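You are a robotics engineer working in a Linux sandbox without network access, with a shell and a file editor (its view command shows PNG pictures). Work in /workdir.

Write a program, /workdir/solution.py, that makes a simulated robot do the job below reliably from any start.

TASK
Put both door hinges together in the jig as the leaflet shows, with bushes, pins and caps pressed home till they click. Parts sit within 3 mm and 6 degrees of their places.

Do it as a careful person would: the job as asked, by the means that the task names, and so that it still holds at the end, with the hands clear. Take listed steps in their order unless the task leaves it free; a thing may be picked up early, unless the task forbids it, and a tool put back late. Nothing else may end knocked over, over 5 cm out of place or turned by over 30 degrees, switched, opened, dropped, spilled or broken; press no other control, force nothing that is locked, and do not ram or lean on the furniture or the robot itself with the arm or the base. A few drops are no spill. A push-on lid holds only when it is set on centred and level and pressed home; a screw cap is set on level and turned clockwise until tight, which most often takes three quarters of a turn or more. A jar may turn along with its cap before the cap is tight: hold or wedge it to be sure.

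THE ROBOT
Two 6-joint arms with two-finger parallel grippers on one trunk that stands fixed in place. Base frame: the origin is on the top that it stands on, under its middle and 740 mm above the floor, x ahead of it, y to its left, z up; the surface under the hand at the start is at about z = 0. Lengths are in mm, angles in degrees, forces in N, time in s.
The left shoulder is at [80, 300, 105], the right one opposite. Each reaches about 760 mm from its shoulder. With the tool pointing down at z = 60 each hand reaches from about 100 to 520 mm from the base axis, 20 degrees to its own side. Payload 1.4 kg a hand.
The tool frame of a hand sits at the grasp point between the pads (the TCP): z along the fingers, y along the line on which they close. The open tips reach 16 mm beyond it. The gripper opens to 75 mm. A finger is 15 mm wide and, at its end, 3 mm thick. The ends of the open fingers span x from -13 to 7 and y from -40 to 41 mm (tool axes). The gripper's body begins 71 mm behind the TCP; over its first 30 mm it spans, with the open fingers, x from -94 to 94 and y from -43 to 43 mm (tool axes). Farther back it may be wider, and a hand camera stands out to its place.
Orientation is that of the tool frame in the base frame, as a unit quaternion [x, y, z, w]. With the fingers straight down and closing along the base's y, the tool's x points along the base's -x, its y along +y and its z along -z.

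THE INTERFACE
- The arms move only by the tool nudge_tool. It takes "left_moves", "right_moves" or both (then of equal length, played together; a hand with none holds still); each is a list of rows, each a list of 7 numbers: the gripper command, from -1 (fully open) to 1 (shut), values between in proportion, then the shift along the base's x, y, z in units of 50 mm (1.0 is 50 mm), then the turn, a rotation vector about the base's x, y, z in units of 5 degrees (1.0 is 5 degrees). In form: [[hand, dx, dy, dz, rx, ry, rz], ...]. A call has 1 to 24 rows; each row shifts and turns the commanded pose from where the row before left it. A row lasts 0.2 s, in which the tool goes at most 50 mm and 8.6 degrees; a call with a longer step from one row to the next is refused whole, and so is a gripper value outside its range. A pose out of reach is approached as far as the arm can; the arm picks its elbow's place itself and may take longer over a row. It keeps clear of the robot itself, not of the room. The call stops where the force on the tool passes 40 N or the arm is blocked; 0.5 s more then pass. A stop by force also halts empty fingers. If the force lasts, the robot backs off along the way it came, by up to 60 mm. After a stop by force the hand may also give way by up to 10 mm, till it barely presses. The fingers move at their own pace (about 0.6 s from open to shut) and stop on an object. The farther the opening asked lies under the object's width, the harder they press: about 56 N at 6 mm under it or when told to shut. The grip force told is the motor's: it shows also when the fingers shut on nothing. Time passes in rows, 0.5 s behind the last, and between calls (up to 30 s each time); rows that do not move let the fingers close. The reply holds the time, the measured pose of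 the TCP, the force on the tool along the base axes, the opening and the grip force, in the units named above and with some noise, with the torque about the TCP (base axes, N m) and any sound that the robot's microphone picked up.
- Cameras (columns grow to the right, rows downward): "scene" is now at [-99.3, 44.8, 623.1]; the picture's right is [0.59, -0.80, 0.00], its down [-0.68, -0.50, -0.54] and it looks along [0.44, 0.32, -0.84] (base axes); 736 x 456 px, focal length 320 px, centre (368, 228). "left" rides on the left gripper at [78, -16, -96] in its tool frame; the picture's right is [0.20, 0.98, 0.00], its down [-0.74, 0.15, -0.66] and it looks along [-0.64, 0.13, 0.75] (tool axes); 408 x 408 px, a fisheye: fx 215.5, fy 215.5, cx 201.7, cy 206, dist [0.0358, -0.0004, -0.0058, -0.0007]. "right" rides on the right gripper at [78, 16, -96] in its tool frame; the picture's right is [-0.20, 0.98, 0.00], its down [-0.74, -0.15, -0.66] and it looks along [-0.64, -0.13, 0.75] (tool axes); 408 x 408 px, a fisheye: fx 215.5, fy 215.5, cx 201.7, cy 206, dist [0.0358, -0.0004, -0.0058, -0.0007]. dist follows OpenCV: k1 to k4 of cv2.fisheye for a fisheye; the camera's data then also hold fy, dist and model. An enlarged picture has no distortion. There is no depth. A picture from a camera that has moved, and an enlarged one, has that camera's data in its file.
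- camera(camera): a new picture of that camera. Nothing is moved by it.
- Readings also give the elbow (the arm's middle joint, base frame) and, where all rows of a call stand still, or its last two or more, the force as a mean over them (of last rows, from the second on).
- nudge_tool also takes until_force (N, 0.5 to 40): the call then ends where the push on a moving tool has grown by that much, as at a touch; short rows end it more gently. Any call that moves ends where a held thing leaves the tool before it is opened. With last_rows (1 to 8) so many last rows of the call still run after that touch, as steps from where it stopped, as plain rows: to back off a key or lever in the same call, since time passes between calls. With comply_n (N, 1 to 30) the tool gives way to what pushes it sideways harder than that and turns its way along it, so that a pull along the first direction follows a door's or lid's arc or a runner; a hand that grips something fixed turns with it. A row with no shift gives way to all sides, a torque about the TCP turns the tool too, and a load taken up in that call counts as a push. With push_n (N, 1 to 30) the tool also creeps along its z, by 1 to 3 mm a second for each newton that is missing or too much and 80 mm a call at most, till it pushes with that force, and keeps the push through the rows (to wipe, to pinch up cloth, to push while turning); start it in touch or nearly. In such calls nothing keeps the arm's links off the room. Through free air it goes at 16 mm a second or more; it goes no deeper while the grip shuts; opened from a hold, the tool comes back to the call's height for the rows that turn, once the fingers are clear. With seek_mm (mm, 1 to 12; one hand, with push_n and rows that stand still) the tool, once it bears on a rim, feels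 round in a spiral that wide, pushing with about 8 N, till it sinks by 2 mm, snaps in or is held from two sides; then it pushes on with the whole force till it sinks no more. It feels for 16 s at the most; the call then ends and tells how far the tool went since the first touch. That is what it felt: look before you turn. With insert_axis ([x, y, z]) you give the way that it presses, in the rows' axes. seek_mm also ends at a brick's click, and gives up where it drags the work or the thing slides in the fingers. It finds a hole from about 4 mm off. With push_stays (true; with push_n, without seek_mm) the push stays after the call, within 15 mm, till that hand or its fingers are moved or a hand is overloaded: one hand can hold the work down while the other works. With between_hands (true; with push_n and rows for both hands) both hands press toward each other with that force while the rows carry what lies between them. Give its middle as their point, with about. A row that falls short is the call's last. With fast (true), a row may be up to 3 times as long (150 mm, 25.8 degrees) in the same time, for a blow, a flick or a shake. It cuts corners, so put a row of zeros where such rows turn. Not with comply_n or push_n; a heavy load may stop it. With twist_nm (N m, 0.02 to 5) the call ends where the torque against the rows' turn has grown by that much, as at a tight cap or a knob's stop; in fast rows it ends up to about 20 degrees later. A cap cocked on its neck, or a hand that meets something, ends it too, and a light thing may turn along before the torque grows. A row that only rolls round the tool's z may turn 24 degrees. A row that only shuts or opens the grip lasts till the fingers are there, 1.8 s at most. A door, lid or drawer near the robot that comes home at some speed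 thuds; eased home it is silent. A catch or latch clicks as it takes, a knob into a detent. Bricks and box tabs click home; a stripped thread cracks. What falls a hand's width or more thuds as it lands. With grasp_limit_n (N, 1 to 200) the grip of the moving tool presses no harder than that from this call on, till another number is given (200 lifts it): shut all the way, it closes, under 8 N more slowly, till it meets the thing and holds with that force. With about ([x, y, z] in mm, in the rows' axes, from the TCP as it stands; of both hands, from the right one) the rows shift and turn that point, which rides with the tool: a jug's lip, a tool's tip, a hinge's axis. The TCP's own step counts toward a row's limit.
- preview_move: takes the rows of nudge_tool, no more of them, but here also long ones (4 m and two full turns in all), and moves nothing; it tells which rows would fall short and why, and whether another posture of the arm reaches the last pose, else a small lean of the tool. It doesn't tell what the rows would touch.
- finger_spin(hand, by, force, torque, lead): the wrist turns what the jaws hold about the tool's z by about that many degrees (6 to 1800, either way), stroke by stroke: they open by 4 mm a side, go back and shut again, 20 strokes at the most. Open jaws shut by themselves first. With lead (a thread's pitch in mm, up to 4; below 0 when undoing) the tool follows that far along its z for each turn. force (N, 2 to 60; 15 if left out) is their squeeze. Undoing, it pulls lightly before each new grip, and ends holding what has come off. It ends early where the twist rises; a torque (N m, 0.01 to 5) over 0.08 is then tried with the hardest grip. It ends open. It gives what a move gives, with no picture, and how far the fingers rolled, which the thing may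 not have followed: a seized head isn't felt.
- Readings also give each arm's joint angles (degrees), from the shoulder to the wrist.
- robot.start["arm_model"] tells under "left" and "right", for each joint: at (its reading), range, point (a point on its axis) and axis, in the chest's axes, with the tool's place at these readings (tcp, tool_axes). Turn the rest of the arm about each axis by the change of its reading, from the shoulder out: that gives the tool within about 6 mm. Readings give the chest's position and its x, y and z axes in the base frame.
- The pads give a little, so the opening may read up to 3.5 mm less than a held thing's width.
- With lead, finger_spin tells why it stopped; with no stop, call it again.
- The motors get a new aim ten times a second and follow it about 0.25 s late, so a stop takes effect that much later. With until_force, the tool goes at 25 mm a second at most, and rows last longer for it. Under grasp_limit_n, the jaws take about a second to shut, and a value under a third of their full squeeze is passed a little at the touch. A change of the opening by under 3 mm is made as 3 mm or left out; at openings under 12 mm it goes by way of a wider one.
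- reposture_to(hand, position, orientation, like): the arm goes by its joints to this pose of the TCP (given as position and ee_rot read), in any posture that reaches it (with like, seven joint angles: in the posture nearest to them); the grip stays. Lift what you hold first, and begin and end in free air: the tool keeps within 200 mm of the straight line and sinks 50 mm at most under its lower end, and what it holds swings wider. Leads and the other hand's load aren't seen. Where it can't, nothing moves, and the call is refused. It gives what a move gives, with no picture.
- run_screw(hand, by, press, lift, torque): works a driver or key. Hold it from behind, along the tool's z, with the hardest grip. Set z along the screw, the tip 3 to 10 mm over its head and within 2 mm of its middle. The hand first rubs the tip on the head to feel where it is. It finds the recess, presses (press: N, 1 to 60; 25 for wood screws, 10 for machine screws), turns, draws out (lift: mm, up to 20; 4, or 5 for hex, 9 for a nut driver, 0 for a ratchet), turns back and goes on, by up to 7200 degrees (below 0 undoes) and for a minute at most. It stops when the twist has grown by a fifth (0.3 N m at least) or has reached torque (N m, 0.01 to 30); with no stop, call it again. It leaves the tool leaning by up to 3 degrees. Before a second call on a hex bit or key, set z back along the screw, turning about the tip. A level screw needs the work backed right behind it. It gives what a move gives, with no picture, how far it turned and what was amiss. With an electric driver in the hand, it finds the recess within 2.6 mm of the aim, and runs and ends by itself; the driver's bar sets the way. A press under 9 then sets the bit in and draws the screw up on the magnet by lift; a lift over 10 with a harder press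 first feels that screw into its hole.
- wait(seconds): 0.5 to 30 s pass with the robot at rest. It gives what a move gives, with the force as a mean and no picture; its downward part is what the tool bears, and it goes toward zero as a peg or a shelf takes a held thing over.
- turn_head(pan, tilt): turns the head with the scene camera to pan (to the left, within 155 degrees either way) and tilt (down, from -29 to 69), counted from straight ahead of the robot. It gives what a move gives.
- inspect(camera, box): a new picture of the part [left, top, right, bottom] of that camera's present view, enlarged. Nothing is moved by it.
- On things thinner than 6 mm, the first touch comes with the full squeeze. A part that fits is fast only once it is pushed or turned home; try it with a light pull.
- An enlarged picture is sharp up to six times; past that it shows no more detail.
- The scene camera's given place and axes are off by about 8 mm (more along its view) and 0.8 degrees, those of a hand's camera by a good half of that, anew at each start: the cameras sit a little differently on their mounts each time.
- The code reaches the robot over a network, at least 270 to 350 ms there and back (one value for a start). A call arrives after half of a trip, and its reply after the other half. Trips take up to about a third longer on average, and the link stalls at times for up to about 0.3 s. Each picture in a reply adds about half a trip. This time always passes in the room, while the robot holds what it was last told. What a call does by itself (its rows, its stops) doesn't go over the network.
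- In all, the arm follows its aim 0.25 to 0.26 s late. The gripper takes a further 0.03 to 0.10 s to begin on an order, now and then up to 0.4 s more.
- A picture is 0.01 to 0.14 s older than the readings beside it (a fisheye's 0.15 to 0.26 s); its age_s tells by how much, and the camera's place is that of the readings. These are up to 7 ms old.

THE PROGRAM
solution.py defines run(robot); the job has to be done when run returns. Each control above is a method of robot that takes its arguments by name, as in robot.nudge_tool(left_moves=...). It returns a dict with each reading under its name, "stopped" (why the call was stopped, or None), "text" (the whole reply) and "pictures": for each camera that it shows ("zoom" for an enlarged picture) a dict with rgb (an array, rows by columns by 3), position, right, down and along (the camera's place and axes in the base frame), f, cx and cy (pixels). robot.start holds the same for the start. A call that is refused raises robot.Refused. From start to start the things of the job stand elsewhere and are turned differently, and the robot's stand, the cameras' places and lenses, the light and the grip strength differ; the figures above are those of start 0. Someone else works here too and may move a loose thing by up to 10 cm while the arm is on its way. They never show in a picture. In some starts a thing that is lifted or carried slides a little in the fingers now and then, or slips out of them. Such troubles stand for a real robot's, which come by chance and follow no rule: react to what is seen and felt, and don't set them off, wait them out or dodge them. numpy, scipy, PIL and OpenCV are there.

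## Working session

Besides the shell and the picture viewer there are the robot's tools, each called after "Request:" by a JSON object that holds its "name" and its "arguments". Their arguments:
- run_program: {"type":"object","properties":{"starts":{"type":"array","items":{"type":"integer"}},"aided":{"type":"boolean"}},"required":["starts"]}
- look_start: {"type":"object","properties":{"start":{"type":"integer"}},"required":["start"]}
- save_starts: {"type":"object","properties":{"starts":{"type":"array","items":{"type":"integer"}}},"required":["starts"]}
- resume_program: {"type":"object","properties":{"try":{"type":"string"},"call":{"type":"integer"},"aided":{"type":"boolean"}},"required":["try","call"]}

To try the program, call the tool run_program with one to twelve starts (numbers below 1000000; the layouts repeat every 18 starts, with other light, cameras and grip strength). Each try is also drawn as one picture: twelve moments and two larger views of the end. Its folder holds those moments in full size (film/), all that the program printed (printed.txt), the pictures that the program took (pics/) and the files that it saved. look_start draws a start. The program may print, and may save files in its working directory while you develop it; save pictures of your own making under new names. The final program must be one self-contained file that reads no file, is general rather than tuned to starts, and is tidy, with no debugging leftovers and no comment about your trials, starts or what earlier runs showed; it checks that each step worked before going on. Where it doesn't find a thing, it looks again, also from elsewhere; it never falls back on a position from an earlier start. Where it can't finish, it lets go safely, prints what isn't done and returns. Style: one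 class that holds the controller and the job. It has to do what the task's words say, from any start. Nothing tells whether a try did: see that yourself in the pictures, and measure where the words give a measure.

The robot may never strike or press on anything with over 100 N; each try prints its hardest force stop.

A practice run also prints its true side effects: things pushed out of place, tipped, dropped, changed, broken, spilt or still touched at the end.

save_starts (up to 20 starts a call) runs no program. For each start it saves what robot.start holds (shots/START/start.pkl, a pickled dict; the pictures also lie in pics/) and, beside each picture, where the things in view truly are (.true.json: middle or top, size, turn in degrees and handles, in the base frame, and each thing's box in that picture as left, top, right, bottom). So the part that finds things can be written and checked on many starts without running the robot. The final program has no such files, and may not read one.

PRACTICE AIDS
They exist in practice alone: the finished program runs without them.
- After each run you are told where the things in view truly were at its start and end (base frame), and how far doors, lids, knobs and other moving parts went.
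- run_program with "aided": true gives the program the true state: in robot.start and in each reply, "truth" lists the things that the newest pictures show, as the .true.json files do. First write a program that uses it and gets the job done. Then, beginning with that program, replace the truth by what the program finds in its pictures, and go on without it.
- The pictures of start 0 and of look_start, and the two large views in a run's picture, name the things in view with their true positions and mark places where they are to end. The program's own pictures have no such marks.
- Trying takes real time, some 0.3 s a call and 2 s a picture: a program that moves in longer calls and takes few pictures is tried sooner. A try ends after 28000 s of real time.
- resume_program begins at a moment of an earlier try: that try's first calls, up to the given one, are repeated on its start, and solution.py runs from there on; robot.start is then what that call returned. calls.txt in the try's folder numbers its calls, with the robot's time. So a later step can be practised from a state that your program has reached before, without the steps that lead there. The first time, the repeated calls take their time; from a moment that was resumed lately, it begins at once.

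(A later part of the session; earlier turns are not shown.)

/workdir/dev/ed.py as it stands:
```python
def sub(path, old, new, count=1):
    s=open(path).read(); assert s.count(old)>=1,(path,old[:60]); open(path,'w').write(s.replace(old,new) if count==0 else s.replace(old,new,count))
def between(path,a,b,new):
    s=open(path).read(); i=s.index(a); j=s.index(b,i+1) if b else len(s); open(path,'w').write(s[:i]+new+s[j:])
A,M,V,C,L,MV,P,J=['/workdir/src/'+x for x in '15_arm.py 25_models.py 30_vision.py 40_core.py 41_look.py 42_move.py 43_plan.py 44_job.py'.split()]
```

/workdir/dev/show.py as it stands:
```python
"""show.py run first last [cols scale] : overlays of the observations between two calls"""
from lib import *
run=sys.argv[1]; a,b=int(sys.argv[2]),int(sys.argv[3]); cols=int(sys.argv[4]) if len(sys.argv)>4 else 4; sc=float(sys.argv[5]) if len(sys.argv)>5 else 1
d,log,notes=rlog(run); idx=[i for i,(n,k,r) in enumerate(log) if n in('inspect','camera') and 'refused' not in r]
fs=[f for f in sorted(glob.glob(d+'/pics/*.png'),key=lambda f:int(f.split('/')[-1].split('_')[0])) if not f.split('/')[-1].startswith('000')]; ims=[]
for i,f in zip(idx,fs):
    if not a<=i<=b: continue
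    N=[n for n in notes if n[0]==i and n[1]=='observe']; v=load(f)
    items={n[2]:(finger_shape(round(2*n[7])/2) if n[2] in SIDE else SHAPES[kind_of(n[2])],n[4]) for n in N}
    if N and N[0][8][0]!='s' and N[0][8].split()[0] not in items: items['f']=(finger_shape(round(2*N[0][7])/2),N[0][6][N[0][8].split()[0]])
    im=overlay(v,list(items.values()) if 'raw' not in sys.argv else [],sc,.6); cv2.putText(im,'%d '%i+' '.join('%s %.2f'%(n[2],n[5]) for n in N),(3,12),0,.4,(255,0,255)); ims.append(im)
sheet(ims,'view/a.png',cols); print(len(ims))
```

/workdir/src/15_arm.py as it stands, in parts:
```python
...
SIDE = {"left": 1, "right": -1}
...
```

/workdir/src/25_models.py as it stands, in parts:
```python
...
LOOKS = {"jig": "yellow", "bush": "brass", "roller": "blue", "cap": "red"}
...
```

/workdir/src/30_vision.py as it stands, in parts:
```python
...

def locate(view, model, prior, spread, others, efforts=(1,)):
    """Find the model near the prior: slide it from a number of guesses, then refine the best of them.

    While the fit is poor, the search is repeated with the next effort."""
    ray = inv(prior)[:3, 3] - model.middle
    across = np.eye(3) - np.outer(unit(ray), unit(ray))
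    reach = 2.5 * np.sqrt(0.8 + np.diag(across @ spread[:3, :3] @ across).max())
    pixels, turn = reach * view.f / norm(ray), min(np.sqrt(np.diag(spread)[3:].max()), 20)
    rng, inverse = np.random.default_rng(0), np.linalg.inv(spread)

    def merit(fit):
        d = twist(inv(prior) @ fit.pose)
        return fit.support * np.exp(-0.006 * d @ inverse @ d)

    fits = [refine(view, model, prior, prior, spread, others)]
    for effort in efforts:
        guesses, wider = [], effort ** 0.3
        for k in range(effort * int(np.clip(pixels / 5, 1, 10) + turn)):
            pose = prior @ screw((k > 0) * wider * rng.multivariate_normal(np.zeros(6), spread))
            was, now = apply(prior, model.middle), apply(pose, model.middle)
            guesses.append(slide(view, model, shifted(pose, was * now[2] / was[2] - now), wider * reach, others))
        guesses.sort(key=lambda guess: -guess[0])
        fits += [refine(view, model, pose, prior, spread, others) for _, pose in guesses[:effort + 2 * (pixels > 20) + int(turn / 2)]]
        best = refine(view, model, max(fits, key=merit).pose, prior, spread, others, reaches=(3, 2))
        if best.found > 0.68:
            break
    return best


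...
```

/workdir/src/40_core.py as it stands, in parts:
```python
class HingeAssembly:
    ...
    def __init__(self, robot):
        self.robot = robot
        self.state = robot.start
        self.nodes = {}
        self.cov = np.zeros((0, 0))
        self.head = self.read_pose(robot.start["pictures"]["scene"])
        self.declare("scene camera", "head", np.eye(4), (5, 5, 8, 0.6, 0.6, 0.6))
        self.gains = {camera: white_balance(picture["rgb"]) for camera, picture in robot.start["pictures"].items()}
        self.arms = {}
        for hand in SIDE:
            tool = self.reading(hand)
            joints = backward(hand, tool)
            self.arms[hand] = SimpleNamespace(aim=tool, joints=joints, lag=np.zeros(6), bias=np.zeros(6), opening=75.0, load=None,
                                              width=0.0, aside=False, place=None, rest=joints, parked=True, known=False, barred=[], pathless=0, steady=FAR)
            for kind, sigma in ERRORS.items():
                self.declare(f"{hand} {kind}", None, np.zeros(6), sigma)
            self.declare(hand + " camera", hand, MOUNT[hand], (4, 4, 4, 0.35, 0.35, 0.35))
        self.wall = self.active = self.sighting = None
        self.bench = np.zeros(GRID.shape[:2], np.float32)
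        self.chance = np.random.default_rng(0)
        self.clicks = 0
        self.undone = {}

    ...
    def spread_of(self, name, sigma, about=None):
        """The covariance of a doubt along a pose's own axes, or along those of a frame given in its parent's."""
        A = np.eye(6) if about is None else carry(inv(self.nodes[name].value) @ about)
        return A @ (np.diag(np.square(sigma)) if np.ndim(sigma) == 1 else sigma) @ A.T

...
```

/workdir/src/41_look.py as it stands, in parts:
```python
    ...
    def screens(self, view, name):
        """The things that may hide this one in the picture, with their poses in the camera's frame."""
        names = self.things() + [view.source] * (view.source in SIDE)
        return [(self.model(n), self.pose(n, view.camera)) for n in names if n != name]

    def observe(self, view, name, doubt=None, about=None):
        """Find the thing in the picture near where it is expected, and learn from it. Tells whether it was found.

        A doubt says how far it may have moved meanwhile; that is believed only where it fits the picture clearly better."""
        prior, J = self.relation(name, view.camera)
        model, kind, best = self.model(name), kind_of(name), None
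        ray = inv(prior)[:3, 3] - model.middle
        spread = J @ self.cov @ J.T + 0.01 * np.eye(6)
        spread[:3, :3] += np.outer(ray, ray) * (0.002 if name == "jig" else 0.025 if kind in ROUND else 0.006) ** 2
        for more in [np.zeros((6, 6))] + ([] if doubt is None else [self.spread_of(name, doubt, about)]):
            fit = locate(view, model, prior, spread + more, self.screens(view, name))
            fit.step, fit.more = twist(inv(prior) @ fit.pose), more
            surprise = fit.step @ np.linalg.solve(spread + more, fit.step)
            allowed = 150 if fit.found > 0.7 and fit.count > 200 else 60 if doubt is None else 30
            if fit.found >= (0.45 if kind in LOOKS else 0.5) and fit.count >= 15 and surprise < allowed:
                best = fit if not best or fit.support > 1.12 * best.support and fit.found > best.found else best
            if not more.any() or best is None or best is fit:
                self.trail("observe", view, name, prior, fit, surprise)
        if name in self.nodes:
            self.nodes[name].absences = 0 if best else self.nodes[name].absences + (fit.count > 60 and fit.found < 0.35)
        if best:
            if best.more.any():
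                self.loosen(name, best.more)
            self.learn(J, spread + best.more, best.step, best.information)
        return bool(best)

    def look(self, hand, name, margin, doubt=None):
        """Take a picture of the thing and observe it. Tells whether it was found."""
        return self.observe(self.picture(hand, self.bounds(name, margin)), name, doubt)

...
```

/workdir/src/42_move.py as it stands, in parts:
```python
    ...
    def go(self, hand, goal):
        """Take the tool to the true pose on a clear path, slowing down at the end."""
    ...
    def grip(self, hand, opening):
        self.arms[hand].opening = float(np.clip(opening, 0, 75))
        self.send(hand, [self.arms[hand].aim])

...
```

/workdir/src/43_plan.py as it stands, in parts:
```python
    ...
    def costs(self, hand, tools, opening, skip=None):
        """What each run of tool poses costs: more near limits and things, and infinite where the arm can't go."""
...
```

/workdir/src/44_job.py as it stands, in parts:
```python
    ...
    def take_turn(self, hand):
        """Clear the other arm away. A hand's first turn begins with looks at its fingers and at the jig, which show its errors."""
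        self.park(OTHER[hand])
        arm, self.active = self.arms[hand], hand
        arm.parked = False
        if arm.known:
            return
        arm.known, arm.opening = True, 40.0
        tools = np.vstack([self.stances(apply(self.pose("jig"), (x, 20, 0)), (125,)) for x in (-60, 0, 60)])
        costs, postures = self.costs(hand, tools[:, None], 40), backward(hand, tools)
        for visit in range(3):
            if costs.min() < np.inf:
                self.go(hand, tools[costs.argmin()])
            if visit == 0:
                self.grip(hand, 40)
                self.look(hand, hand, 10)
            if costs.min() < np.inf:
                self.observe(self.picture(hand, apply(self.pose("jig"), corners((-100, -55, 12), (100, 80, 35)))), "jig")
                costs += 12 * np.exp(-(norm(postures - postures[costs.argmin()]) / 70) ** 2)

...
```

```bash
cd /workdir && cat > /tmp/e6.py <<'E'
exec(open('dev/ed.py').read())
sub(C,'MOUNT[hand], (4, 4, 4, 0.35, 0.35, 0.35))','MOUNT[hand], (3.5, 3.5, 6, 0.35, 0.35, 0.35))')
sub(L,'''        for more in [np.zeros((6, 6))] + ([] if doubt is None else [self.spread_of(name, doubt, about)]):
            fit = locate(view, model, prior, spread + more, self.screens(view, name))
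''','''        least, efforts = (0.6, (1, 6)) if name in SIDE else (0.54, (1, 3)) if name == "jig" else (0.45 if kind in LOOKS else 0.5, (1,))
        for more in [np.zeros((6, 6))] + ([] if doubt is None else [self.spread_of(name, doubt, about)]):
            fit = locate(view, model, prior, spread + more, self.screens(view, name), efforts)
''')
sub(L,'if fit.found >= (0.45 if kind in LOOKS else 0.5) and fit.count','if fit.found >= least and fit.count')
sub(V,'others, efforts=(1,)):','others, efforts):')
sub(J,'''        for visit in range(3):
            if costs.min() < np.inf:
                self.go(hand, tools[costs.argmin()])
            if visit == 0:
                self.grip(hand, 40)
                self.look(hand, hand, 10)
''','''        fingers_seen = False
        for _ in range(3):
            if costs.min() < np.inf:
                self.go(hand, tools[costs.argmin()])
            if not fingers_seen:
                self.grip(hand, 40)
                fingers_seen = self.look(hand, hand, 10)
''')
E
python3 /tmp/e6.py; sed -n '/#209 pick/,/#264 /p' runs/039_start57/log.txt | cut -c1-140 | grep -v settle; cd dev; python3 show.py 039_start57 224 264 4 0.8
```

```text
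#209 pick body 0 right 26.03866475796795 6.1 [  0.   0. 180.]
   #212 see body 0    found 0.63 n 210 holes 0.42 surprise  6.1 [-2.27  0.3  -0.33 -0.62  0.29  1.02]
   #214 see right     found 0.60 n 123 holes 0.33 surprise 13.9 [ 1.53  0.3  -1.28  0.25  0.03  0.01]
   #214 see body 0    found 0.62 n 228 holes 0.38 surprise  2.0 [-0.88  0.65  0.27  0.16  0.25 -0.01]
#216 gripped 6.6 [-0.08  0.9  -0.6   0.19 -0.01  0.46]
   #219 see body 0    found 0.69 n 186 holes 0.57 surprise  5.2 [-0.41  0.15 -0.46 -0.41 -0.    0.36]
#219 deliver body 0
#226 pick body 0 right 9.930877222779428 6.1 [  0.   0. 180.]
   #229 see body 0    found 0.64 n 174 holes 0.47 surprise 11.9 [-0.75 -1.35  0.47 -1.28  0.    0.87]
   #231 see right     found 0.60 n 127 holes 0.33 surprise 16.5 [ 1.55  0.31 -1.3   0.29  0.03 -0.01]
   #231 see body 0    found 0.60 n 172 holes 0.33 surprise  5.9 [-0.97 -0.66  0.52 -0.09  0.01 -0.02]
#233 gripped 6.6 [-0.29  0.94 -0.74  0.42  0.15  0.61]
#234 !! body 0 the body 0 slipped out
#237 seek body 0
   #238 see body 0    found 0.53 n 241 holes 0.47 surprise -1.0 [ 196.12 -218.14   33.95]
   #239 see body 0    found 0.68 n 139 holes 0.63 surprise -1.0 [ 201.12 -195.64   23.22]
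#239 pick body 0 right 1502.6455205441948 6.1 [-163.14    0.     76.07]
   #242 see body 0    found 0.89 n  37 holes 0.33 surprise 19.4 [21.54  1.31  3.15 -2.96  3.24  4.96]
   #244 see right     found 0.61 n  57 holes 0.33 surprise 72.7 [ 4.47  0.2  -2.81 -0.18  0.01 -0.14]
   #244 see body 0    found 0.49 n  45 holes 0.33 surprise 10.2 [-3.08 -0.3   2.22 -0.57 -3.56  0.37]
   #244 see body 0    found 0.75 n  77 holes 0.33 surprise 12.9 [-10.98   1.11   4.56  -1.73   0.64   5.92]
#245 !! body 0 the right arm was stopped: stopped in row 7 (right hand): the force on the tool passed its limit at 42 N (the readings are fr
#246 pick body 0 right 1502.5055298957707 6.1 [  -0. -110.   -0.]
   #251 see body 0    found 0.40 n  89 holes 0.23 surprise  5.9 [ 0.01 -3.32  0.82  0.52 -1.47 -1.15]
   #251 see body 0    found 0.49 n 115 holes 0.41 surprise  6.4 [-11.56  -4.92  -2.84   2.84   2.42  -9.44]
#251 !! body 0 the body 0 isn't where it was
#254 seek body 0
   #255 see body 0    found 0.57 n 224 holes 0.42 surprise -1.0 [ 168.66 -238.69   56.25]
   #256 see body 0    found 0.80 n  97 holes 0.56 surprise -1.0 [ 247.54 -237.19    4.76]
#256 pick body 0 right 44.729427699420775 6.1 [ 76.07  -0.   163.14]
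   #261 see body 0    found 0.39 n  64 holes 0.33 surprise 13.9 [-4.95  6.87  3.59  0.69 -5.08 -4.06]
   #261 see body 0    found 0.54 n 173 holes 0.30 surprise 11.9 [ 7.16  0.25  8.38  1.36 11.67 -5.44]
   #263 see right     found 0.66 n  83 holes 0.33 surprise  8.7 [ 0.05 -0.25  0.01 -0.17 -0.01  0.01]
   #263 see body 0    found 0.22 n 140 holes 0.33 surprise 14.7 [ 1.62  1.38  3.38  0.39  0.17 -0.51]
   #263 see body 0    found 0.33 n 102 holes 0.33 surprise  4.5 [ 1.33  2.28  3.67  0.84 -1.99 -4.52]
#263 !! body 0 the body 0 isn't where it was
#266 seek body 0
   #267 see body 0    found 0.56 n 238 holes 0.51 surprise -1.0 [ 158.38 -237.09   34.7 ]
   #268 see body 0    found 0.56 n  89 holes 0.47 surprise -1.0 [ 168.43 -206.     41.83]
   #269 see body 0    found 0.34 n  19 holes 0.33 surprise -1.0 [570.49  20.55  20.18]
   #270 see body 0    found 0.51 n 231 holes 0.42 surprise -1.0 [ 195.13 -192.1    25.3 ]
   #271 see body 0    found 0.73 n 109 holes 0.33 surprise -1.0 [ 278.73 -239.6    49.62]
#273 seek body 0
   #274 see body 0    found 0.63 n 116 holes 0.30 surprise -1.0 [ 200.41 -150.19   44.57]
   #275 see body 0    found 0.65 n 179 holes 0.33 surprise -1.0 [  47.51 -140.18   98.59]
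   #276 see body 0    found 0.45 n 273 holes 0.28 surprise -1.0 [ 657.75 -172.01   16.01]
   #277 see body 0    found 0.64 n 203 holes 0.33 surprise -1.0 [  -1.89 -159.13   95.42]
   #278 see body 0    found 0.37 n 286 holes 0.25 surprise -1.0 [ 785.06 -109.29   11.87]
#280 seek body 0
   #281 see body 0    found 0.78 n 154 holes 0.33 surprise -1.0 [ 190.94 -127.63   85.63]
   #285 see body 0    found 0.54 n 190 holes 0.41 surprise -1.0 [ 201.63 -281.98   32.55]
   #286 see body 0    found 0.38 n 262 holes 0.43 surprise -1.0 [ 228.41 -220.62   14.76]
   #287 see body 0    found 0.45 n 240 holes 0.41 surprise -1.0 [ 235.06 -170.56   23.34]
   #288 see body 0    found 0.56 n 232 holes 0.38 surprise -1.0 [ 690.32 -150.56   38.86]
   #289 see body 0    found 0.62 n 101 holes 0.33 surprise -1.0 [122.8  -92.38  51.09]
#291 seek body 0
   #292 see body 0    found 0.46 n 279 holes 0.42 surprise -1.0 [ 195.99 -293.06   42.9 ]
   #293 see body 0    found 0.54 n 133 holes 0.33 surprise -1.0 [ 290.45 -392.1    54.12]
   #294 see body 0    found 0.30 n 270 holes 0.28 surprise -1.0 [769.23 -56.9   12.81]
   #295 see body 0    found 0.50 n 209 holes 0.33 surprise -1.0 [  96.29 -191.02   66.46]
   #296 see body 0    found 0.29 n 305 holes 0.23 surprise -1.0 [ 564.52 -253.46   -8.14]
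#299 seek body 0
   #300 see body 0    found 0.57 n 228 holes 0.25 surprise -1.0 [ 199.06 -284.07   30.7 ]
   #301 see body 0    found 0.52 n 173 holes 0.38 surprise -1.0 [ 242.45 -230.62   35.05]
   #302 see body 0    found 0.45 n 147 holes 0.22 surprise -1.0 [ 242.14 -358.06   -7.75]
   #303 see body 0    found 0.38 n 194 holes 0.22 surprise -1.0 [ 673.45 -216.77   22.35]
   #304 see body 0    found 0.62 n 194 holes 0.23 surprise -1.0 [ 416.41 -450.92   41.2 ]
#307 seek body 0
   #308 see body 0    found 0.71 n 141 holes 0.33 surprise -1.0 [ 184.5  -276.99   72.34]
   #309 see body 0    found 0.56 n 202 holes 0.73 surprise -1.0 [ 197.15 -300.82   15.46]
   #310 see body 0    found 0.39 n 233 holes 0.37 surprise -1.0 [ 295.76 -361.08   65.01]
   #311 see body 0    found 0.42 n 136 holes 0.27 surprise -1.0 [ 204.97 -475.12   17.67]
   #312 see body 0    found 0.30 n 135 holes 0.27 surprise -1.0 [ 107.3  -524.91    6.35]
#315 seek body 0
   #316 see body 0    found 0.57 n 145 holes 0.63 surprise -1.0 [ 292.87 -427.57  -11.87]
   #317 see body 0    found 0.62 n  53 holes 0.62 surprise -1.0 [ 714.53 -208.3    31.85]
   #318 see body 0    found 0.50 n 115 holes 0.33 surprise -1.0 [ 158.42 -613.14    1.59]
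   #319 see body 0    found 0.61 n 172 holes 0.13 surprise -1.0 [ 448.89 -601.35   48.08]
   #320 see body 0    found 0.55 n 233 holes 0.35 surprise -1.0 [ 459.7  -467.72   79.89]
#323 seek body 0
   #324 see body 0    found 0.49 n 168 holes 0.26 surprise -1.0 [ 0.87 92.52 10.41]
   #325 see body 0    found 0.77 n  77 holes 0.33 surprise -1.0 [ 121.77 -128.37    8.54]
   #326 see body 0    found 0.62 n  78 holes 0.34 surprise -1.0 [-92.35 202.28   6.7 ]
   #327 see body 0    found 0.37 n 173 holes 0.14 surprise -1.0 [161.78  94.15  21.66]
   #328 see body 0    found 0.00 n   0 holes 0.00 surprise -1.0 [-190.    259.46   -0.  ]
#331 seek body 0
   #332 see body 0    found 0.45 n 268 holes 0.41 surprise -1.0 [ 610.81 -217.71   21.65]
   #333 see body 0    found 0.00 n   0 holes 0.00 surprise -1.0 [ 685.   -470.54    0.  ]
   #334 see body 0    found 0.50 n 244 holes 0.24 surprise -1.0 [ 741.07 -354.15   35.3 ]
#338 seek body 0
   #339 see body 0    found 0.52 n 266 holes 0.25 surprise -1.0 [ 135.55 -224.37   92.37]
   #340 see body 0    found 0.66 n 205 holes 0.57 surprise -1.0 [ 295.46 -363.65    3.22]
   #344 see body 0    found 0.49 n 223 holes 0.32 surprise -1.0 [ 226.15 -435.64   32.88]
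   #345 see body 0    found 0.33 n 227 holes 0.23 surprise -1.0 [ 183.28 -562.32   42.9 ]
   #346 see body 0    found 0.57 n 215 holes 0.15 surprise -1.0 [ 456.25 -555.86   61.3 ]
   #347 see body 0    found 0.63 n  22 holes 0.33 surprise -1.0 [ 718.92 -237.25   52.13]
   #348 see body 0    found 0.44 n 269 holes 0.48 surprise -1.0 [ 300.21 -718.65   55.14]
#350 seek body 0
   #351 see body 0    found 0.61 n 238 holes 0.29 surprise -1.0 [ 196.32 -280.45   37.86]
   #352 see body 0    found 0.30 n 294 holes 0.15 surprise -1.0 [ 301.71 -402.34   74.65]
   #353 see body 0    found 0.40 n 251 holes 0.38 surprise -1.0 [  31.52 -119.59   58.02]
   #354 see body 0    found 0.45 n 286 holes 0.36 surprise -1.0 [ 655.97 -172.34   -3.95]
   #355 see body 0    found 0.38 n 285 holes 0.25 surprise -1.0 [ 766.45 -109.33   29.72]
#357 seek body 0
   #358 see body 0    found 0.65 n 125 holes 0.39 surprise -1.0 [ 148.49 -210.93   56.59]
   #359 see body 0    found 0.38 n 271 holes 0.35 surprise -1.0 [ 249.46 -381.65   -2.93]
   #360 see body 0    found 0.44 n 270 holes 0.46 surprise -1.0 [ 110.44 -211.     74.15]
   #361 see body 0    found 0.55 n 159 holes 0.18 surprise -1.0 [ 325.11 -482.2    36.83]
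   #362 see body 0    found 0.50 n 252 holes 0.06 surprise -1.0 [  32.72 -197.     69.53]
#364 seek body 0
   #365 see body 0    found 0.66 n 208 holes 0.58 surprise -1.0 [ 216.59 -233.47   18.71]
   #369 see body 0    found 0.56 n 236 holes 0.45 surprise -1.0 [ 197.87 -257.94   46.07]
   #370 see body 0    found 0.56 n 207 holes 0.17 surprise -1.0 [ 287.22 -108.05   26.98]
   #371 see body 0    found 0.87 n 116 holes 0.31 surprise -1.0 [ 331.42 -387.65    8.81]
#371 !! body 0 the body 0 can't be taken where it seems to lie
#374 seek body 0
   #375 see body 0    found 0.52 n 203 holes 0.33 surprise -1.0 [ 202.   -252.53   29.31]
   #376 see body 0    found 0.63 n 102 holes 0.35 surprise -1.0 [ 208.57 -171.07   53.14]
   #377 see body 0    found 0.90 n 106 holes 0.29 surprise -1.0 [ 333.21 -389.     14.04]
   #381 see body 0    found 0.41 n 220 holes 0.25 surprise -1.0 [ 231.47 -424.11   24.09]
   #382 see body 0    found 0.56 n  91 holes 0.21 surprise -1.0 [ 271.3  -718.84   55.48]
   #383 see body 0    found 0.33 n 276 holes 0.26 surprise -1.0 [ 605.21 -201.97   24.82]
   #384 see body 0    found 0.31 n 191 holes 0.19 surprise -1.0 [ 398.35 -502.54   12.73]
   #385 see body 0    found 0.55 n 120 holes 0.49 surprise -1.0 [ 694.32 -183.82   26.25]
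#387 seek body 0
   #388 see body 0    found 0.63 n 238 holes 0.28 surprise -1.0 [ 189.12 -271.78   51.77]
   #389 see body 0    found 0.57 n 211 holes 0.53 surprise -1.0 [ 225.86 -225.87   42.45]
   #390 see body 0    found 0.61 n 212 holes 0.51 surprise -1.0 [ 290.37 -361.92   11.74]
   #391 see body 0    found 0.44 n 286 holes 0.27 surprise -1.0 [ 632.28 -186.3    39.26]
   #392 see body 0    found 0.48 n 185 holes 0.57 surprise -1.0 [ 242.34 -479.59   -7.77]
#394 seek body 0
   #395 see body 0    found 0.52 n 288 holes 0.58 surprise -1.0 [ 173.7  -258.08   75.53]
   #396 see body 0    found 0.41 n 274 holes 0.22 surprise -1.0 [ 176.52 -169.68   39.33]
   #397 see body 0    found 0.79 n 143 holes 0.33 surprise -1.0 [ 327.86 -383.41   19.94]
   #401 see body 0    found 0.31 n 323 holes 0.08 surprise -1.0 [ 257.53 -467.32   83.55]
   #402 see body 0    found 0.39 n 189 holes 0.47 surprise -1.0 [ 172.33 -636.25   -4.49]
   #403 see body 0    found 0.54 n 228 holes 0.12 surprise -1.0 [ 442.38 -558.66   64.34]
   #404 see body 0    found 0.47 n 273 holes 0.34 surprise -1.0 [ 251.57 -707.97    5.49]
   #405 see body 0    found 0.58 n  23 holes 0.33 surprise -1.0 [ 736.44 -243.81   40.74]
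#407 seek body 0
   #408 see body 0    found 0.57 n 268 holes 0.35 surprise -1.0 [ 172.35 -258.77   84.3 ]
   #409 see body 0    found 0.30 n 261 holes 0.33 surprise -1.0 [ 255.22 -366.79   88.12]
   #410 see body 0    found 0.51 n 239 holes 0.43 surprise -1.0 [ 244.18 -232.54   40.37]
   #411 see body 0    found 0.33 n 275 holes 0.26 surprise -1.0 [772.98 -97.39  43.97]
   #412 see body 0    found 0.25 n 108 holes 0.11 surprise -1.0 [-162.1  -227.95   32.37]
#415 seek body 0
   #416 see body 0    found 0.65 n 208 holes 0.33 surprise -1.0 [ 188.21 -228.1    36.43]
   #417 see body 0    found 0.44 n 141 holes 0.28 surprise -1.0 [ 271.34 -360.76   24.75]
   #418 see body 0    found 0.43 n 182 holes 0.21 surprise -1.0 [ 656.69 -238.94   23.64]
   #419 see body 0    found 0.52 n 120 holes 0.48 surprise -1.0 [ 152.49 -115.28   43.8 ]
   #420 see body 0    found 0.40 n 126 holes 0.36 surprise -1.0 [ 345.75 -394.43   36.06]
#423 seek body 0
   #424 see body 0    found 0.73 n 178 holes 0.33 surprise -1.0 [ 192.01 -243.26   33.4 ]
   #425 see body 0    found 0.44 n 205 holes 0.18 surprise -1.0 [ 305.64 -369.25   59.61]
   #426 see body 0    found 0.62 n 190 holes 0.33 surprise -1.0 [ 197.9  -299.33   20.19]
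   #427 see body 0    found 0.23 n 172 holes 0.18 surprise -1.0 [  73.62 -518.37   60.34]
   #428 see body 0    found 0.48 n 110 holes 0.29 surprise -1.0 [ 206.92 -473.61   20.96]
#431 seek body 0
   #432 see body 0    found 0.77 n 103 holes 0.33 surprise -1.0 [ 245.06 -278.81   34.15]
   #433 see body 0    found 0.71 n 193 holes 0.33 surprise -1.0 [ 310.54 -376.4    57.98]
   #434 see body 0    found 0.33 n 263 holes 0.42 surprise -1.0 [ 587.41 -205.72   23.32]
   #435 see body 0    found 0.09 n  81 holes 0.15 surprise -1.0 [ 255.68 -570.74   53.15]
   #436 see body 0    found 0.42 n 210 holes 0.29 surprise -1.0 [ 260.61 -464.5    60.27]
#439 seek body 0
   #440 see body 0    found 0.50 n 147 holes 0.35 surprise -1.0 [ 160.13 -110.06   34.22]
   #441 see body 0    found 0.75 n 108 holes 0.33 surprise -1.0 [124.86 -87.82  47.51]
   #442 see body 0    found 0.55 n 143 holes 0.31 surprise -1.0 [35.66 48.98 13.89]
   #443 see body 0    found 0.00 n   0 holes 0.00 surprise -1.0 [-65.   439.46   0.  ]
   #444 see body 0    found 0.60 n  56 holes 0.33 surprise -1.0 [160.47 172.56  47.17]
#447 seek body 0
   #448 see body 0    found 0.34 n 254 holes 0.31 surprise -1.0 [ 97.32 197.97  52.75]
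   #449 see body 0    found 0.00 n   0 holes 0.00 surprise -1.0 [645.   -40.54   0.  ]
   #450 see body 0    found 0.00 n   0 holes 0.00 surprise -1.0 [-105.    384.46    0.  ]
#454 seek body 0
   #455 see body 0    found 0.69 n 179 holes 0.33 surprise -1.0 [ 155.18 -239.31   48.8 ]
   #456 see body 0    found 0.43 n 279 holes 0.16 surprise -1.0 [ 239.95 -379.7    40.1 ]
   #457 see body 0    found 0.43 n 262 holes 0.21 surprise -1.0 [355.3  -56.49  65.34]
   #458 see body 0    found 0.45 n 273 holes 0.26 surprise -1.0 [ 661.2  -171.22   10.98]
   #459 see body 0    found 0.29 n 263 holes 0.34 surprise -1.0 [698.43 -56.88  24.87]
#461 seek body 0
   #462 see body 0    found 0.74 n 179 holes 0.33 surprise -1.0 [ 149.14 -234.77   63.83]
   #463 see body 0    found 0.44 n 238 holes 0.26 surprise -1.0 [ 285.   -357.52   32.31]
   #464 see body 0    found 0.57 n 226 holes 0.34 surprise -1.0 [134.22 -93.78  43.22]
   #465 see body 0    found 0.45 n 264 holes 0.40 surprise -1.0 [ 674.23 -255.36  -20.45]
   #466 see body 0    found 0.35 n 329 holes 0.18 surprise -1.0 [ 794.88 -137.14   28.96]
#468 seek body 0
   #469 see body 0    found 0.40 n 226 holes 0.32 surprise -1.0 [ 198.65 -209.19   15.42]
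   #470 see body 0    found 0.55 n 239 holes 0.26 surprise -1.0 [ 280.75 -350.26   70.42]
   #471 see body 0    found 0.55 n 173 holes 0.33 surprise -1.0 [  77.9  -234.9    16.97]
   #472 see body 0    found 0.36 n 266 holes 0.29 surprise -1.0 [-472.3   101.91   49.48]
   #473 see body 0    found 0.51 n 170 holes 0.33 surprise -1.0 [  38.68 -124.63   26.53]
#475 seek body 0
   #476 see body 0    found 0.42 n 240 holes 0.36 surprise -1.0 [ 252.2  -244.04   37.52]
   #477 see body 0    found 0.39 n 172 holes 0.19 surprise -1.0 [431.86 -83.2   64.24]
   #478 see body 0    found 0.36 n 268 holes 0.25 surprise -1.0 [-448.52   35.25   27.19]
   #479 see body 0    found 0.58 n 149 holes 0.39 surprise -1.0 [146.61 -73.64  66.19]
   #480 see body 0    found 0.41 n 197 holes 0.43 surprise -1.0 [413.67 -84.56  11.27]
#483 seek body 0
   #484 see body 0    found 0.51 n 177 holes 0.39 surprise -1.0 [ 206.18 -273.79   11.71]
   #485 see body 0    found 0.44 n 177 holes 0.55 surprise -1.0 [ 230.9  -239.08   40.01]
   #486 see body 0    found 0.34 n 284 holes 0.37 surprise -1.0 [ 253.51 -382.15   -4.43]
   #487 see body 0    found 0.34 n 245 holes 0.25 surprise -1.0 [ 200.37 -451.55   22.57]
   #488 see body 0    found 0.53 n 153 holes 0.53 surprise -1.0 [ 676.36 -153.35   -1.22]
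#491 seek body 0
   #492 see body 0    found 0.73 n 161 holes 0.33 surprise -1.0 [ 194.28 -239.24   36.24]
   #493 see body 0    found 0.39 n 203 holes 0.44 surprise -1.0 [ 322.09 -386.92   21.81]
   #494 see body 0    found 0.67 n 189 holes 0.33 surprise -1.0 [ 153.89 -258.69   14.58]
   #495 see body 0    found 0.42 n 102 holes 0.22 surprise -1.0 [ 207.32 -475.77   19.69]
   #496 see body 0    found 0.30 n 137 holes 0.15 surprise -1.0 [  96.83 -520.55   61.44]
#499 seek body 0
   #500 see body 0    found 0.79 n 104 holes 0.33 surprise -1.0 [ 276.12 -248.83   20.37]
   #504 see body 0    found 0.40 n 265 holes 0.34 surprise -1.0 [ 217.17 -227.77   43.84]
   #505 see body 0    found 0.38 n 246 holes 0.27 surprise -1.0 [ 290.6  -358.9    17.79]
   #506 see body 0    found 0.46 n 156 holes 0.46 surprise -1.0 [ 635.12 -187.87    2.47]
   #507 see body 0    found 0.50 n 255 holes 0.35 surprise -1.0 [ 219.82 -229.1    14.37]
   #508 see body 0    found 0.36 n 237 holes 0.30 surprise -1.0 [ 204.12 -457.39   22.62]
#511 seek body 0
   #512 see body 0    found 0.38 n 121 holes 0.44 surprise -1.0 [ 158.33 -119.72   40.57]
   #513 see body 0    found 0.79 n 108 holes 0.33 surprise -1.0 [124.78 -89.22  46.9 ]
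   #514 see body 0    found 0.49 n 167 holes 0.34 surprise -1.0 [34.71 51.72  7.47]
   #515 see body 0    found 0.00 n   0 holes 0.00 surprise -1.0 [-65.   434.46  -0.  ]
   #516 see body 0    found 0.44 n 266 holes 0.37 surprise -1.0 [115.01 147.89  12.73]
#519 seek body 0
   #520 see body 0    found 0.49 n 197 holes 0.38 surprise -1.0 [ 649.6  -164.81   18.54]
   #521 see body 0    found 0.30 n 248 holes 0.21 surprise -1.0 [680.21 -58.    21.65]
#524 seek body 0
   #525 see body 0    found 0.57 n 153 holes 0.57 surprise -1.0 [ 214.36 -216.27   18.5 ]
   #526 see body 0    found 0.34 n 218 holes 0.36 surprise -1.0 [ 208.79 -172.9    11.39]
   #527 see body 0    found 0.48 n 168 holes 0.50 surprise -1.0 [ 328.1  -159.27   58.88]
   #528 see body 0    found 0.62 n 214 holes 0.14 surprise -1.0 [ 130.99 -191.2    32.97]
   #529 see body 0    found 0.53 n 110 holes 0.33 surprise -1.0 [ 113.   -112.03   88.78]
#532 seek body 0
   #533 see body 0    found 0.31 n 325 holes 0.37 surprise -1.0 [ 609.21 -202.07  -14.01]
   #534 see body 0    found 0.49 n 208 holes 0.22 surprise -1.0 [435.89 -78.66  56.8 ]
   #535 see body 0    found 0.25 n 178 holes 0.38 surprise -1.0 [590.12 -24.07  -4.74]
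   #536 see body 0    found 0.27 n 238 holes 0.20 surprise -1.0 [642.06 -80.62  34.92]
   #537 see body 0    found 0.34 n 266 holes 0.29 surprise -1.0 [ 750.23 -353.59   34.69]
#542 seek body 0
   #543 see body 0    found 0.39 n  23 holes 0.33 surprise -1.0 [-229.25   -4.78   12.28]
   #544 see body 0    found 0.34 n 310 holes 0.35 surprise -1.0 [-339.49  -72.66    9.59]
#549 seek body 0
   #550 see body 0    found 0.40 n 261 holes 0.38 surprise -1.0 [ 608.07 -203.89   21.42]
   #551 see body 0    found 0.52 n 266 holes 0.58 surprise -1.0 [ 706.95 -184.15   27.44]
   #552 see body 0    found 0.49 n  31 holes 0.33 surprise -1.0 [688.03 -33.95  11.08]
   #553 see body 0    found 0.45 n 232 holes 0.11 surprise -1.0 [ 714.22 -471.94   35.51]
   #554 see body 0    found 0.46 n 238 holes 0.13 surprise -1.0 [ 796.57 -421.47   25.69]
   #560 see left      found 0.74 n 181 holes 0.33 surprise 12.6 [-1.43  1.52 -3.64 -0.5   0.65 -0.88]
   #561 see jig       found 0.61 n 915 holes 0.33 surprise  6.2 [ 5.14 16.17 -5.01  1.72  0.23 -2.97]
   #564 see jig       found 0.66 n 896 holes 0.33 surprise 14.4 [ 0.04  6.77  3.09  1.36 -0.22 -0.09]
   #569 see jig       found 0.62 n 1043 holes 0.33 surprise 17.4 [ 1.27  4.78 -2.7   1.85 -0.13 -0.29]
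#570 seek body 0
   #571 see body 0    found 0.75 n 191 holes 0.38 surprise -1.0 [ 193.83 -280.11   13.46]
   #579 see body 0    found 0.67 n 186 holes 0.33 surprise -1.0 [ 168.43 -256.25   22.56]
#579 pick body 0 left 46.66048174286048 6.1 [ 90.    -0.   155.88]
   #586 see body 0    found 0.61 n 103 holes 0.33 surprise  7.3 [ 7.56  2.26  5.25 -0.72  1.39  4.97]
   #586 see body 0    found 0.64 n 161 holes 0.33 surprise  3.5 [ 9.53  2.62  4.24  0.08 -5.65  5.1 ]
   #588 see left      found 0.73 n 116 holes 0.33 surprise 20.2 [ 2.38 -0.44 -1.85 -0.34  0.07  0.2 ]
   #588 see body 0    found 0.34 n 172 holes 0.34 surprise 10.3 [-1.07  3.04 -0.62  0.51  0.35 -0.8 ]
   #588 see body 0    found 0.56 n 167 holes 0.33 surprise 10.4 [4.51 1.49 5.23 0.64 5.26 4.9 ]
#590 !! body 0 the left hand met something
#591 pick body 0 left 36.95040009035135 6.1 [ 0. 10.  0.]
   #596 see body 0    found 0.26 n 253 holes 0.28 surprise 28.5 [30.76 -3.67  9.28 -1.87 -3.32 -1.58]
   #596 see body 0    found 0.31 n 270 holes 0.36 surprise 12.8 [-30.01  15.16  -6.16  -1.2   -2.77  -5.54]
#596 !! body 0 the body 0 isn't where it was
#599 seek body 0
   #600 see body 0    found 0.59 n 167 holes 0.33 surprise -1.0 [ 246.84 -445.81   30.25]
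   #601 see body 0    found 0.81 n 253 holes 0.83 surprise -1.0 [-1189.64  -252.49    86.13]
#601 !! body 0 the body 0 can't be taken where it seems to lie
#604 seek body 0
   #605 see body 0    found 0.59 n 151 holes 0.33 surprise -1.0 [ 243.1  -445.45   30.78]
   #606 see body 0    found 0.48 n 168 holes 0.54 surprise -1.0 [ 227.52 -190.35   14.31]
   #607 see body 0    found 0.62 n 277 holes 0.35 surprise -1.0 [   64.98 -1074.64     7.17]
   #608 see body 0    found 0.82 n  65 holes 0.33 surprise -1.0 [ 251.13 -217.21   42.3 ]
#608 pick body 0 right 78.74613258008696 6.1 [  0. 130.   0.]
   #617 see body 0    found 0.37 n 222 holes 0.44 surprise 23.5 [ 22.97 -29.64 -14.79  -2.68   8.59  -0.45]
   #617 see body 0    found 0.35 n 197 holes 0.42 surprise 17.0 [  8.97 -34.22 -11.34  -5.23   6.94 -16.04]
#617 !! body 0 the body 0 isn't where it was
#617 FAILED fork 0 patience ('body 0', RuntimeError("the body 0 isn't where it was"))
#619 pick body 1 right 9.556465097142757 6.1 [  0.   0. 180.]
   #622 see body 1    found 0.56 n 256 holes 0.23 surprise  4.2 [-1.13  0.26 -1.99 -0.53 -0.12 -0.39]
   #624 see right     found 0.65 n 120 holes 0.33 surprise 11.5 [ 1.43  0.36 -1.22  0.15  0.05  0.03]
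   #624 see body 1    found 0.48 n 257 holes 0.32 surprise  6.1 [-0.06 -0.32 -0.57 -0.27  0.01 -0.4 ]
   #624 see body 1    found 0.48 n 256 holes 0.41 surprise  0.5 [ 0.71 -0.18 -0.51 -0.06 -1.67 -0.99]
#624 !! body 1 the body 1 isn't where it was
#627 seek body 1
   #628 see body 1    found 0.54 n 305 holes 0.20 surprise -1.0 [282.54 -43.96  -2.56]
   #629 see body 1    found 0.71 n 212 holes 0.50 surprise -1.0 [ 211.54 -230.16   20.53]
   #633 see body 1    found 0.69 n 173 holes 0.33 surprise -1.0 [ 205.88 -252.14   62.8 ]
   #634 see body 1    found 0.85 n  87 holes 0.33 surprise -1.0 [ 342.34 -398.86    2.98]
   #635 see body 1    found 0.63 n 220 holes 0.56 surprise -1.0 [279.   -42.69  -0.18]
#635 pick body 1 right 9.4644964834274 6.1 [  0.   0. 180.]
   #638 see body 1    found 0.58 n 246 holes 0.19 surprise  4.5 [-2.69  1.1  -1.68 -0.42 -0.21 -0.32]
   #640 see right     found 0.65 n 123 holes 0.33 surprise 11.3 [ 1.42  0.34 -1.19  0.18  0.04  0.02]
   #640 see body 1    found 0.50 n 258 holes 0.40 surprise  5.3 [-1.29 -0.94 -0.58 -0.36  0.23 -0.29]
   #640 see body 1    found 0.46 n 286 holes 0.49 surprise  4.3 [ 1.75 -1.69  5.94  0.34  1.67  0.01]
#640 !! body 1 the body 1 isn't where it was
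#643 seek body 1
   #644 see body 1    found 0.54 n 297 holes 0.22 surprise -1.0 [281.64 -44.32  -2.66]
   #645 see body 1    found 0.71 n 209 holes 0.52 surprise -1.0 [ 211.12 -230.72   20.81]
   #649 see body 1    found 0.59 n 184 holes 0.33 surprise -1.0 [ 196.82 -289.6    11.24]
   #650 see body 1    found 0.72 n 100 holes 0.33 surprise -1.0 [ 282.14 -210.41  -17.53]
   #651 see body 1    found 0.31 n 245 holes 0.15 surprise -1.0 [ 264.37 -378.14   26.41]
   #652 see body 1    found 0.58 n 283 holes 0.59 surprise -1.0 [280.36 -43.85   2.19]
#652 pick body 1 right 9.490958573288925 6.1 [  0.   0. 180.]
   #655 see body 1    found 0.58 n 256 holes 0.27 surprise  3.5 [ 0.55  1.66 -1.08 -0.56 -0.04  0.17]
   #657 see right     found 0.66 n 121 holes 0.33 surprise 10.3 [ 1.35  0.33 -1.14  0.16  0.04 -0.01]
   #657 see body 1    found 0.51 n 254 holes 0.37 surprise  6.5 [-1.37 -0.58 -0.69 -0.22  0.14 -0.47]
#659 gripped 6.6 [ 0.2   0.15 -1.1   0.17  0.11 -0.01]
#661 !! body 1 the body 1 slipped out
#664 seek body 1
   #665 see body 1    found 0.57 n 305 holes 0.29 surprise -1.0 [300.25 -59.77  -2.37]
   #666 see body 1    found 0.72 n 218 holes 0.59 surprise -1.0 [ 211.74 -230.06   21.35]
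   #670 see body 1    found 0.59 n 195 holes 0.33 surprise -1.0 [ 209.91 -260.05   40.57]
#670 pick body 1 right 70.55733308300208 6.1 [ 0. 90.  0.]
   #673 see body 1    found 0.45 n 208 holes 0.33 surprise  4.0 [-3.   -0.72 -2.31  2.5   0.39  5.04]
   #673 see body 1    found 0.47 n 180 holes 0.33 surprise  0.9 [-2.49 -0.38 -2.2   2.85  0.3   4.82]
#673 !! body 1 the body 1 isn't where it was
#676 seek body 1
   #677 see body 1    found 0.55 n 258 holes 0.49 surprise -1.0 [295.22 -62.71  -4.98]
   #678 see body 1    found 0.60 n 211 holes 0.38 surprise -1.0 [ 165.39 -260.48   70.16]
   #679 see body 1    found 0.47 n 238 holes 0.39 surprise -1.0 [ 196.38 -226.48   39.27]
   #680 see body 1    found 0.42 n 299 holes 0.39 surprise -1.0 [ 616.09 -225.61   -7.46]
   #681 see body 1    found 0.77 n  69 holes 0.39 surprise -1.0 [ 185.51 -483.63   63.8 ]
#683 seek body 1
   #684 see body 1    found 0.66 n 272 holes 0.32 surprise -1.0 [299.01 -58.59  -5.16]
   #685 see body 1    found 0.52 n 275 holes 0.50 surprise -1.0 [ 210.1  -230.37   16.43]
   #686 see body 1    found 0.46 n 284 holes 0.30 surprise -1.0 [ 625.26 -195.89   56.6 ]
   #687 see body 1    found 0.46 n 279 holes 0.07 surprise -1.0 [268.85 -38.08  -1.  ]
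   #688 see body 1    found 0.37 n 286 holes 0.34 surprise -1.0 [ 757.44 -114.73   37.27]
#690 seek body 1
   #691 see body 1    found 0.64 n 269 holes 0.33 surprise -1.0 [300.75 -58.46  -5.73]
   #692 see body 1    found 0.63 n 203 holes 0.33 surprise -1.0 [ 161.11 -102.4    80.53]
   #693 see body 1    found 0.29 n 159 holes 0.19 surprise -1.0 [295.22 391.62  11.79]
   #694 see body 1    found 0.34 n 261 holes 0.39 surprise -1.0 [277.19 -55.75  63.71]
   #695 see body 1    found 0.44 n 273 holes 0.25 surprise -1.0 [ 664.68 -181.44   14.37]
#697 seek body 1
   #698 see body 1    found 0.70 n 306 holes 0.48 surprise -1.0 [298.2  -61.05  -4.47]
   #702 see body 1    found 0.56 n 289 holes 0.53 surprise -1.0 [297.04 -60.62  -0.34]
   #703 see body 1    found 0.41 n 145 holes 0.46 surprise -1.0 [ 622.79 -192.68   -6.83]
   #704 see body 1    found 0.50 n 106 holes 0.24 surprise -1.0 [459.87 -65.95  52.78]
   #705 see body 1    found 0.28 n 213 holes 0.12 surprise -1.0 [653.7  -66.66  21.8 ]
#708 seek body 1
   #709 see body 1    found 0.57 n 289 holes 0.50 surprise -1.0 [297.44 -57.1   -2.08]
   #710 see body 1    found 0.91 n  46 holes 0.33 surprise -1.0 [158.65 -71.74  26.02]
   #711 see body 1    found 0.36 n 233 holes 0.20 surprise -1.0 [ 78.42 173.01   7.78]
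   #712 see body 1    found 0.00 n   0 holes 0.00 surprise -1.0 [-120.    364.46    0.  ]
   #713 see body 1    found 0.00 n   0 holes 0.00 surprise -1.0 [635.   -45.54   0.  ]
#716 seek body 1
   #717 see body 1    found 0.55 n 292 holes 0.66 surprise -1.0 [299.16 -58.05   0.59]
   #718 see body 1    found 0.44 n 194 holes 0.33 surprise -1.0 [ -9.72 107.54  32.97]
   #719 see body 1    found 0.76 n  95 holes 0.33 surprise -1.0 [128.07 -89.82  47.96]
   #720 see body 1    found 0.56 n 100 holes 0.33 surprise -1.0 [ 152.64 -169.91   30.  ]
   #721 see body 1    found 0.00 n   0 holes 0.00 surprise -1.0 [-75.   409.46  -0.  ]
#724 seek body 1
   #725 see body 1    found 0.54 n 275 holes 0.52 surprise -1.0 [298.24 -59.39  -1.51]
!! Traceback (most recent call last):
  File "solution.py", line 2027, in run
    try: main(r)
         ~~~~^^^
  File "solution.py", line 1992, in main
    try: d.work()
         ~~~~~~^^
  File "solution.py", line 1948, in work
    self.assemble()
    ~~~~~~~~~~~~~^^
  File "solution.py", line 1921, in assemble
    self.fit(name)
    ~~~~~~~~^^^^^^
  File "solution.py", line 1844, in fit
    self.fit(host)
    ~~~~~~~~^^^^^^
  File "solution.py", line 1853, in fit
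    if not self.find_again(name):
           ~~~~~~~~~~~~~~~^^^^^^
  File "solution.py", line 1173, in find_again
    if self.seek(view, name, node.misses[0], {}):
       ~~~~~~~~~^^^^^^^^^^^^^^^^^^^^^^^^^^^^^^^^
  File "solution.py", line 1089, in seek
    if self.recognise(close, name, model, poses, 0.3 * model.size, 0.56, 12.0 if uneven else 1.0):
       ~~~~~~~~~~~~~~^^^^^^^^^^^^^^^^^^^^^^^^^^^^^^^^^^^^^^^^^^^^^^^^^^^^^^^^^^^^^^^^^^^^^^^^^^^^
  File "solution.py", line 1039, in recognise
    fit = search(view, camera, model, poses, reach, others, lean)
  File "solution.py", line 767, in search
    score, moved = slide(small, model, inv(camera) @ pose, reach, others)
                   ~~~~~^^^^^^^^^^^^^^^^^^^^^^^^^^^^^^^^^^^^^^^^^^^^^^^^^
  File "solution.py", line 725, in slide
    maps = {look: [np.pad(m, n + 2) for m in edge_maps(view, look)] for look in set(looks)}
                   ~~~~~~^^^^^^^^^^
    if callable(mode):
       ~~~~~~~~^^^^^^
  File "solution.py", line 2021, in bark
    def bark(*a): raise KeyboardInterrupt('watchdog')
                  ^^^^^^^^^^^^^^^^^^^^^^^^^^^^^^^^^^^
KeyboardInterrupt: watchdog

13
```

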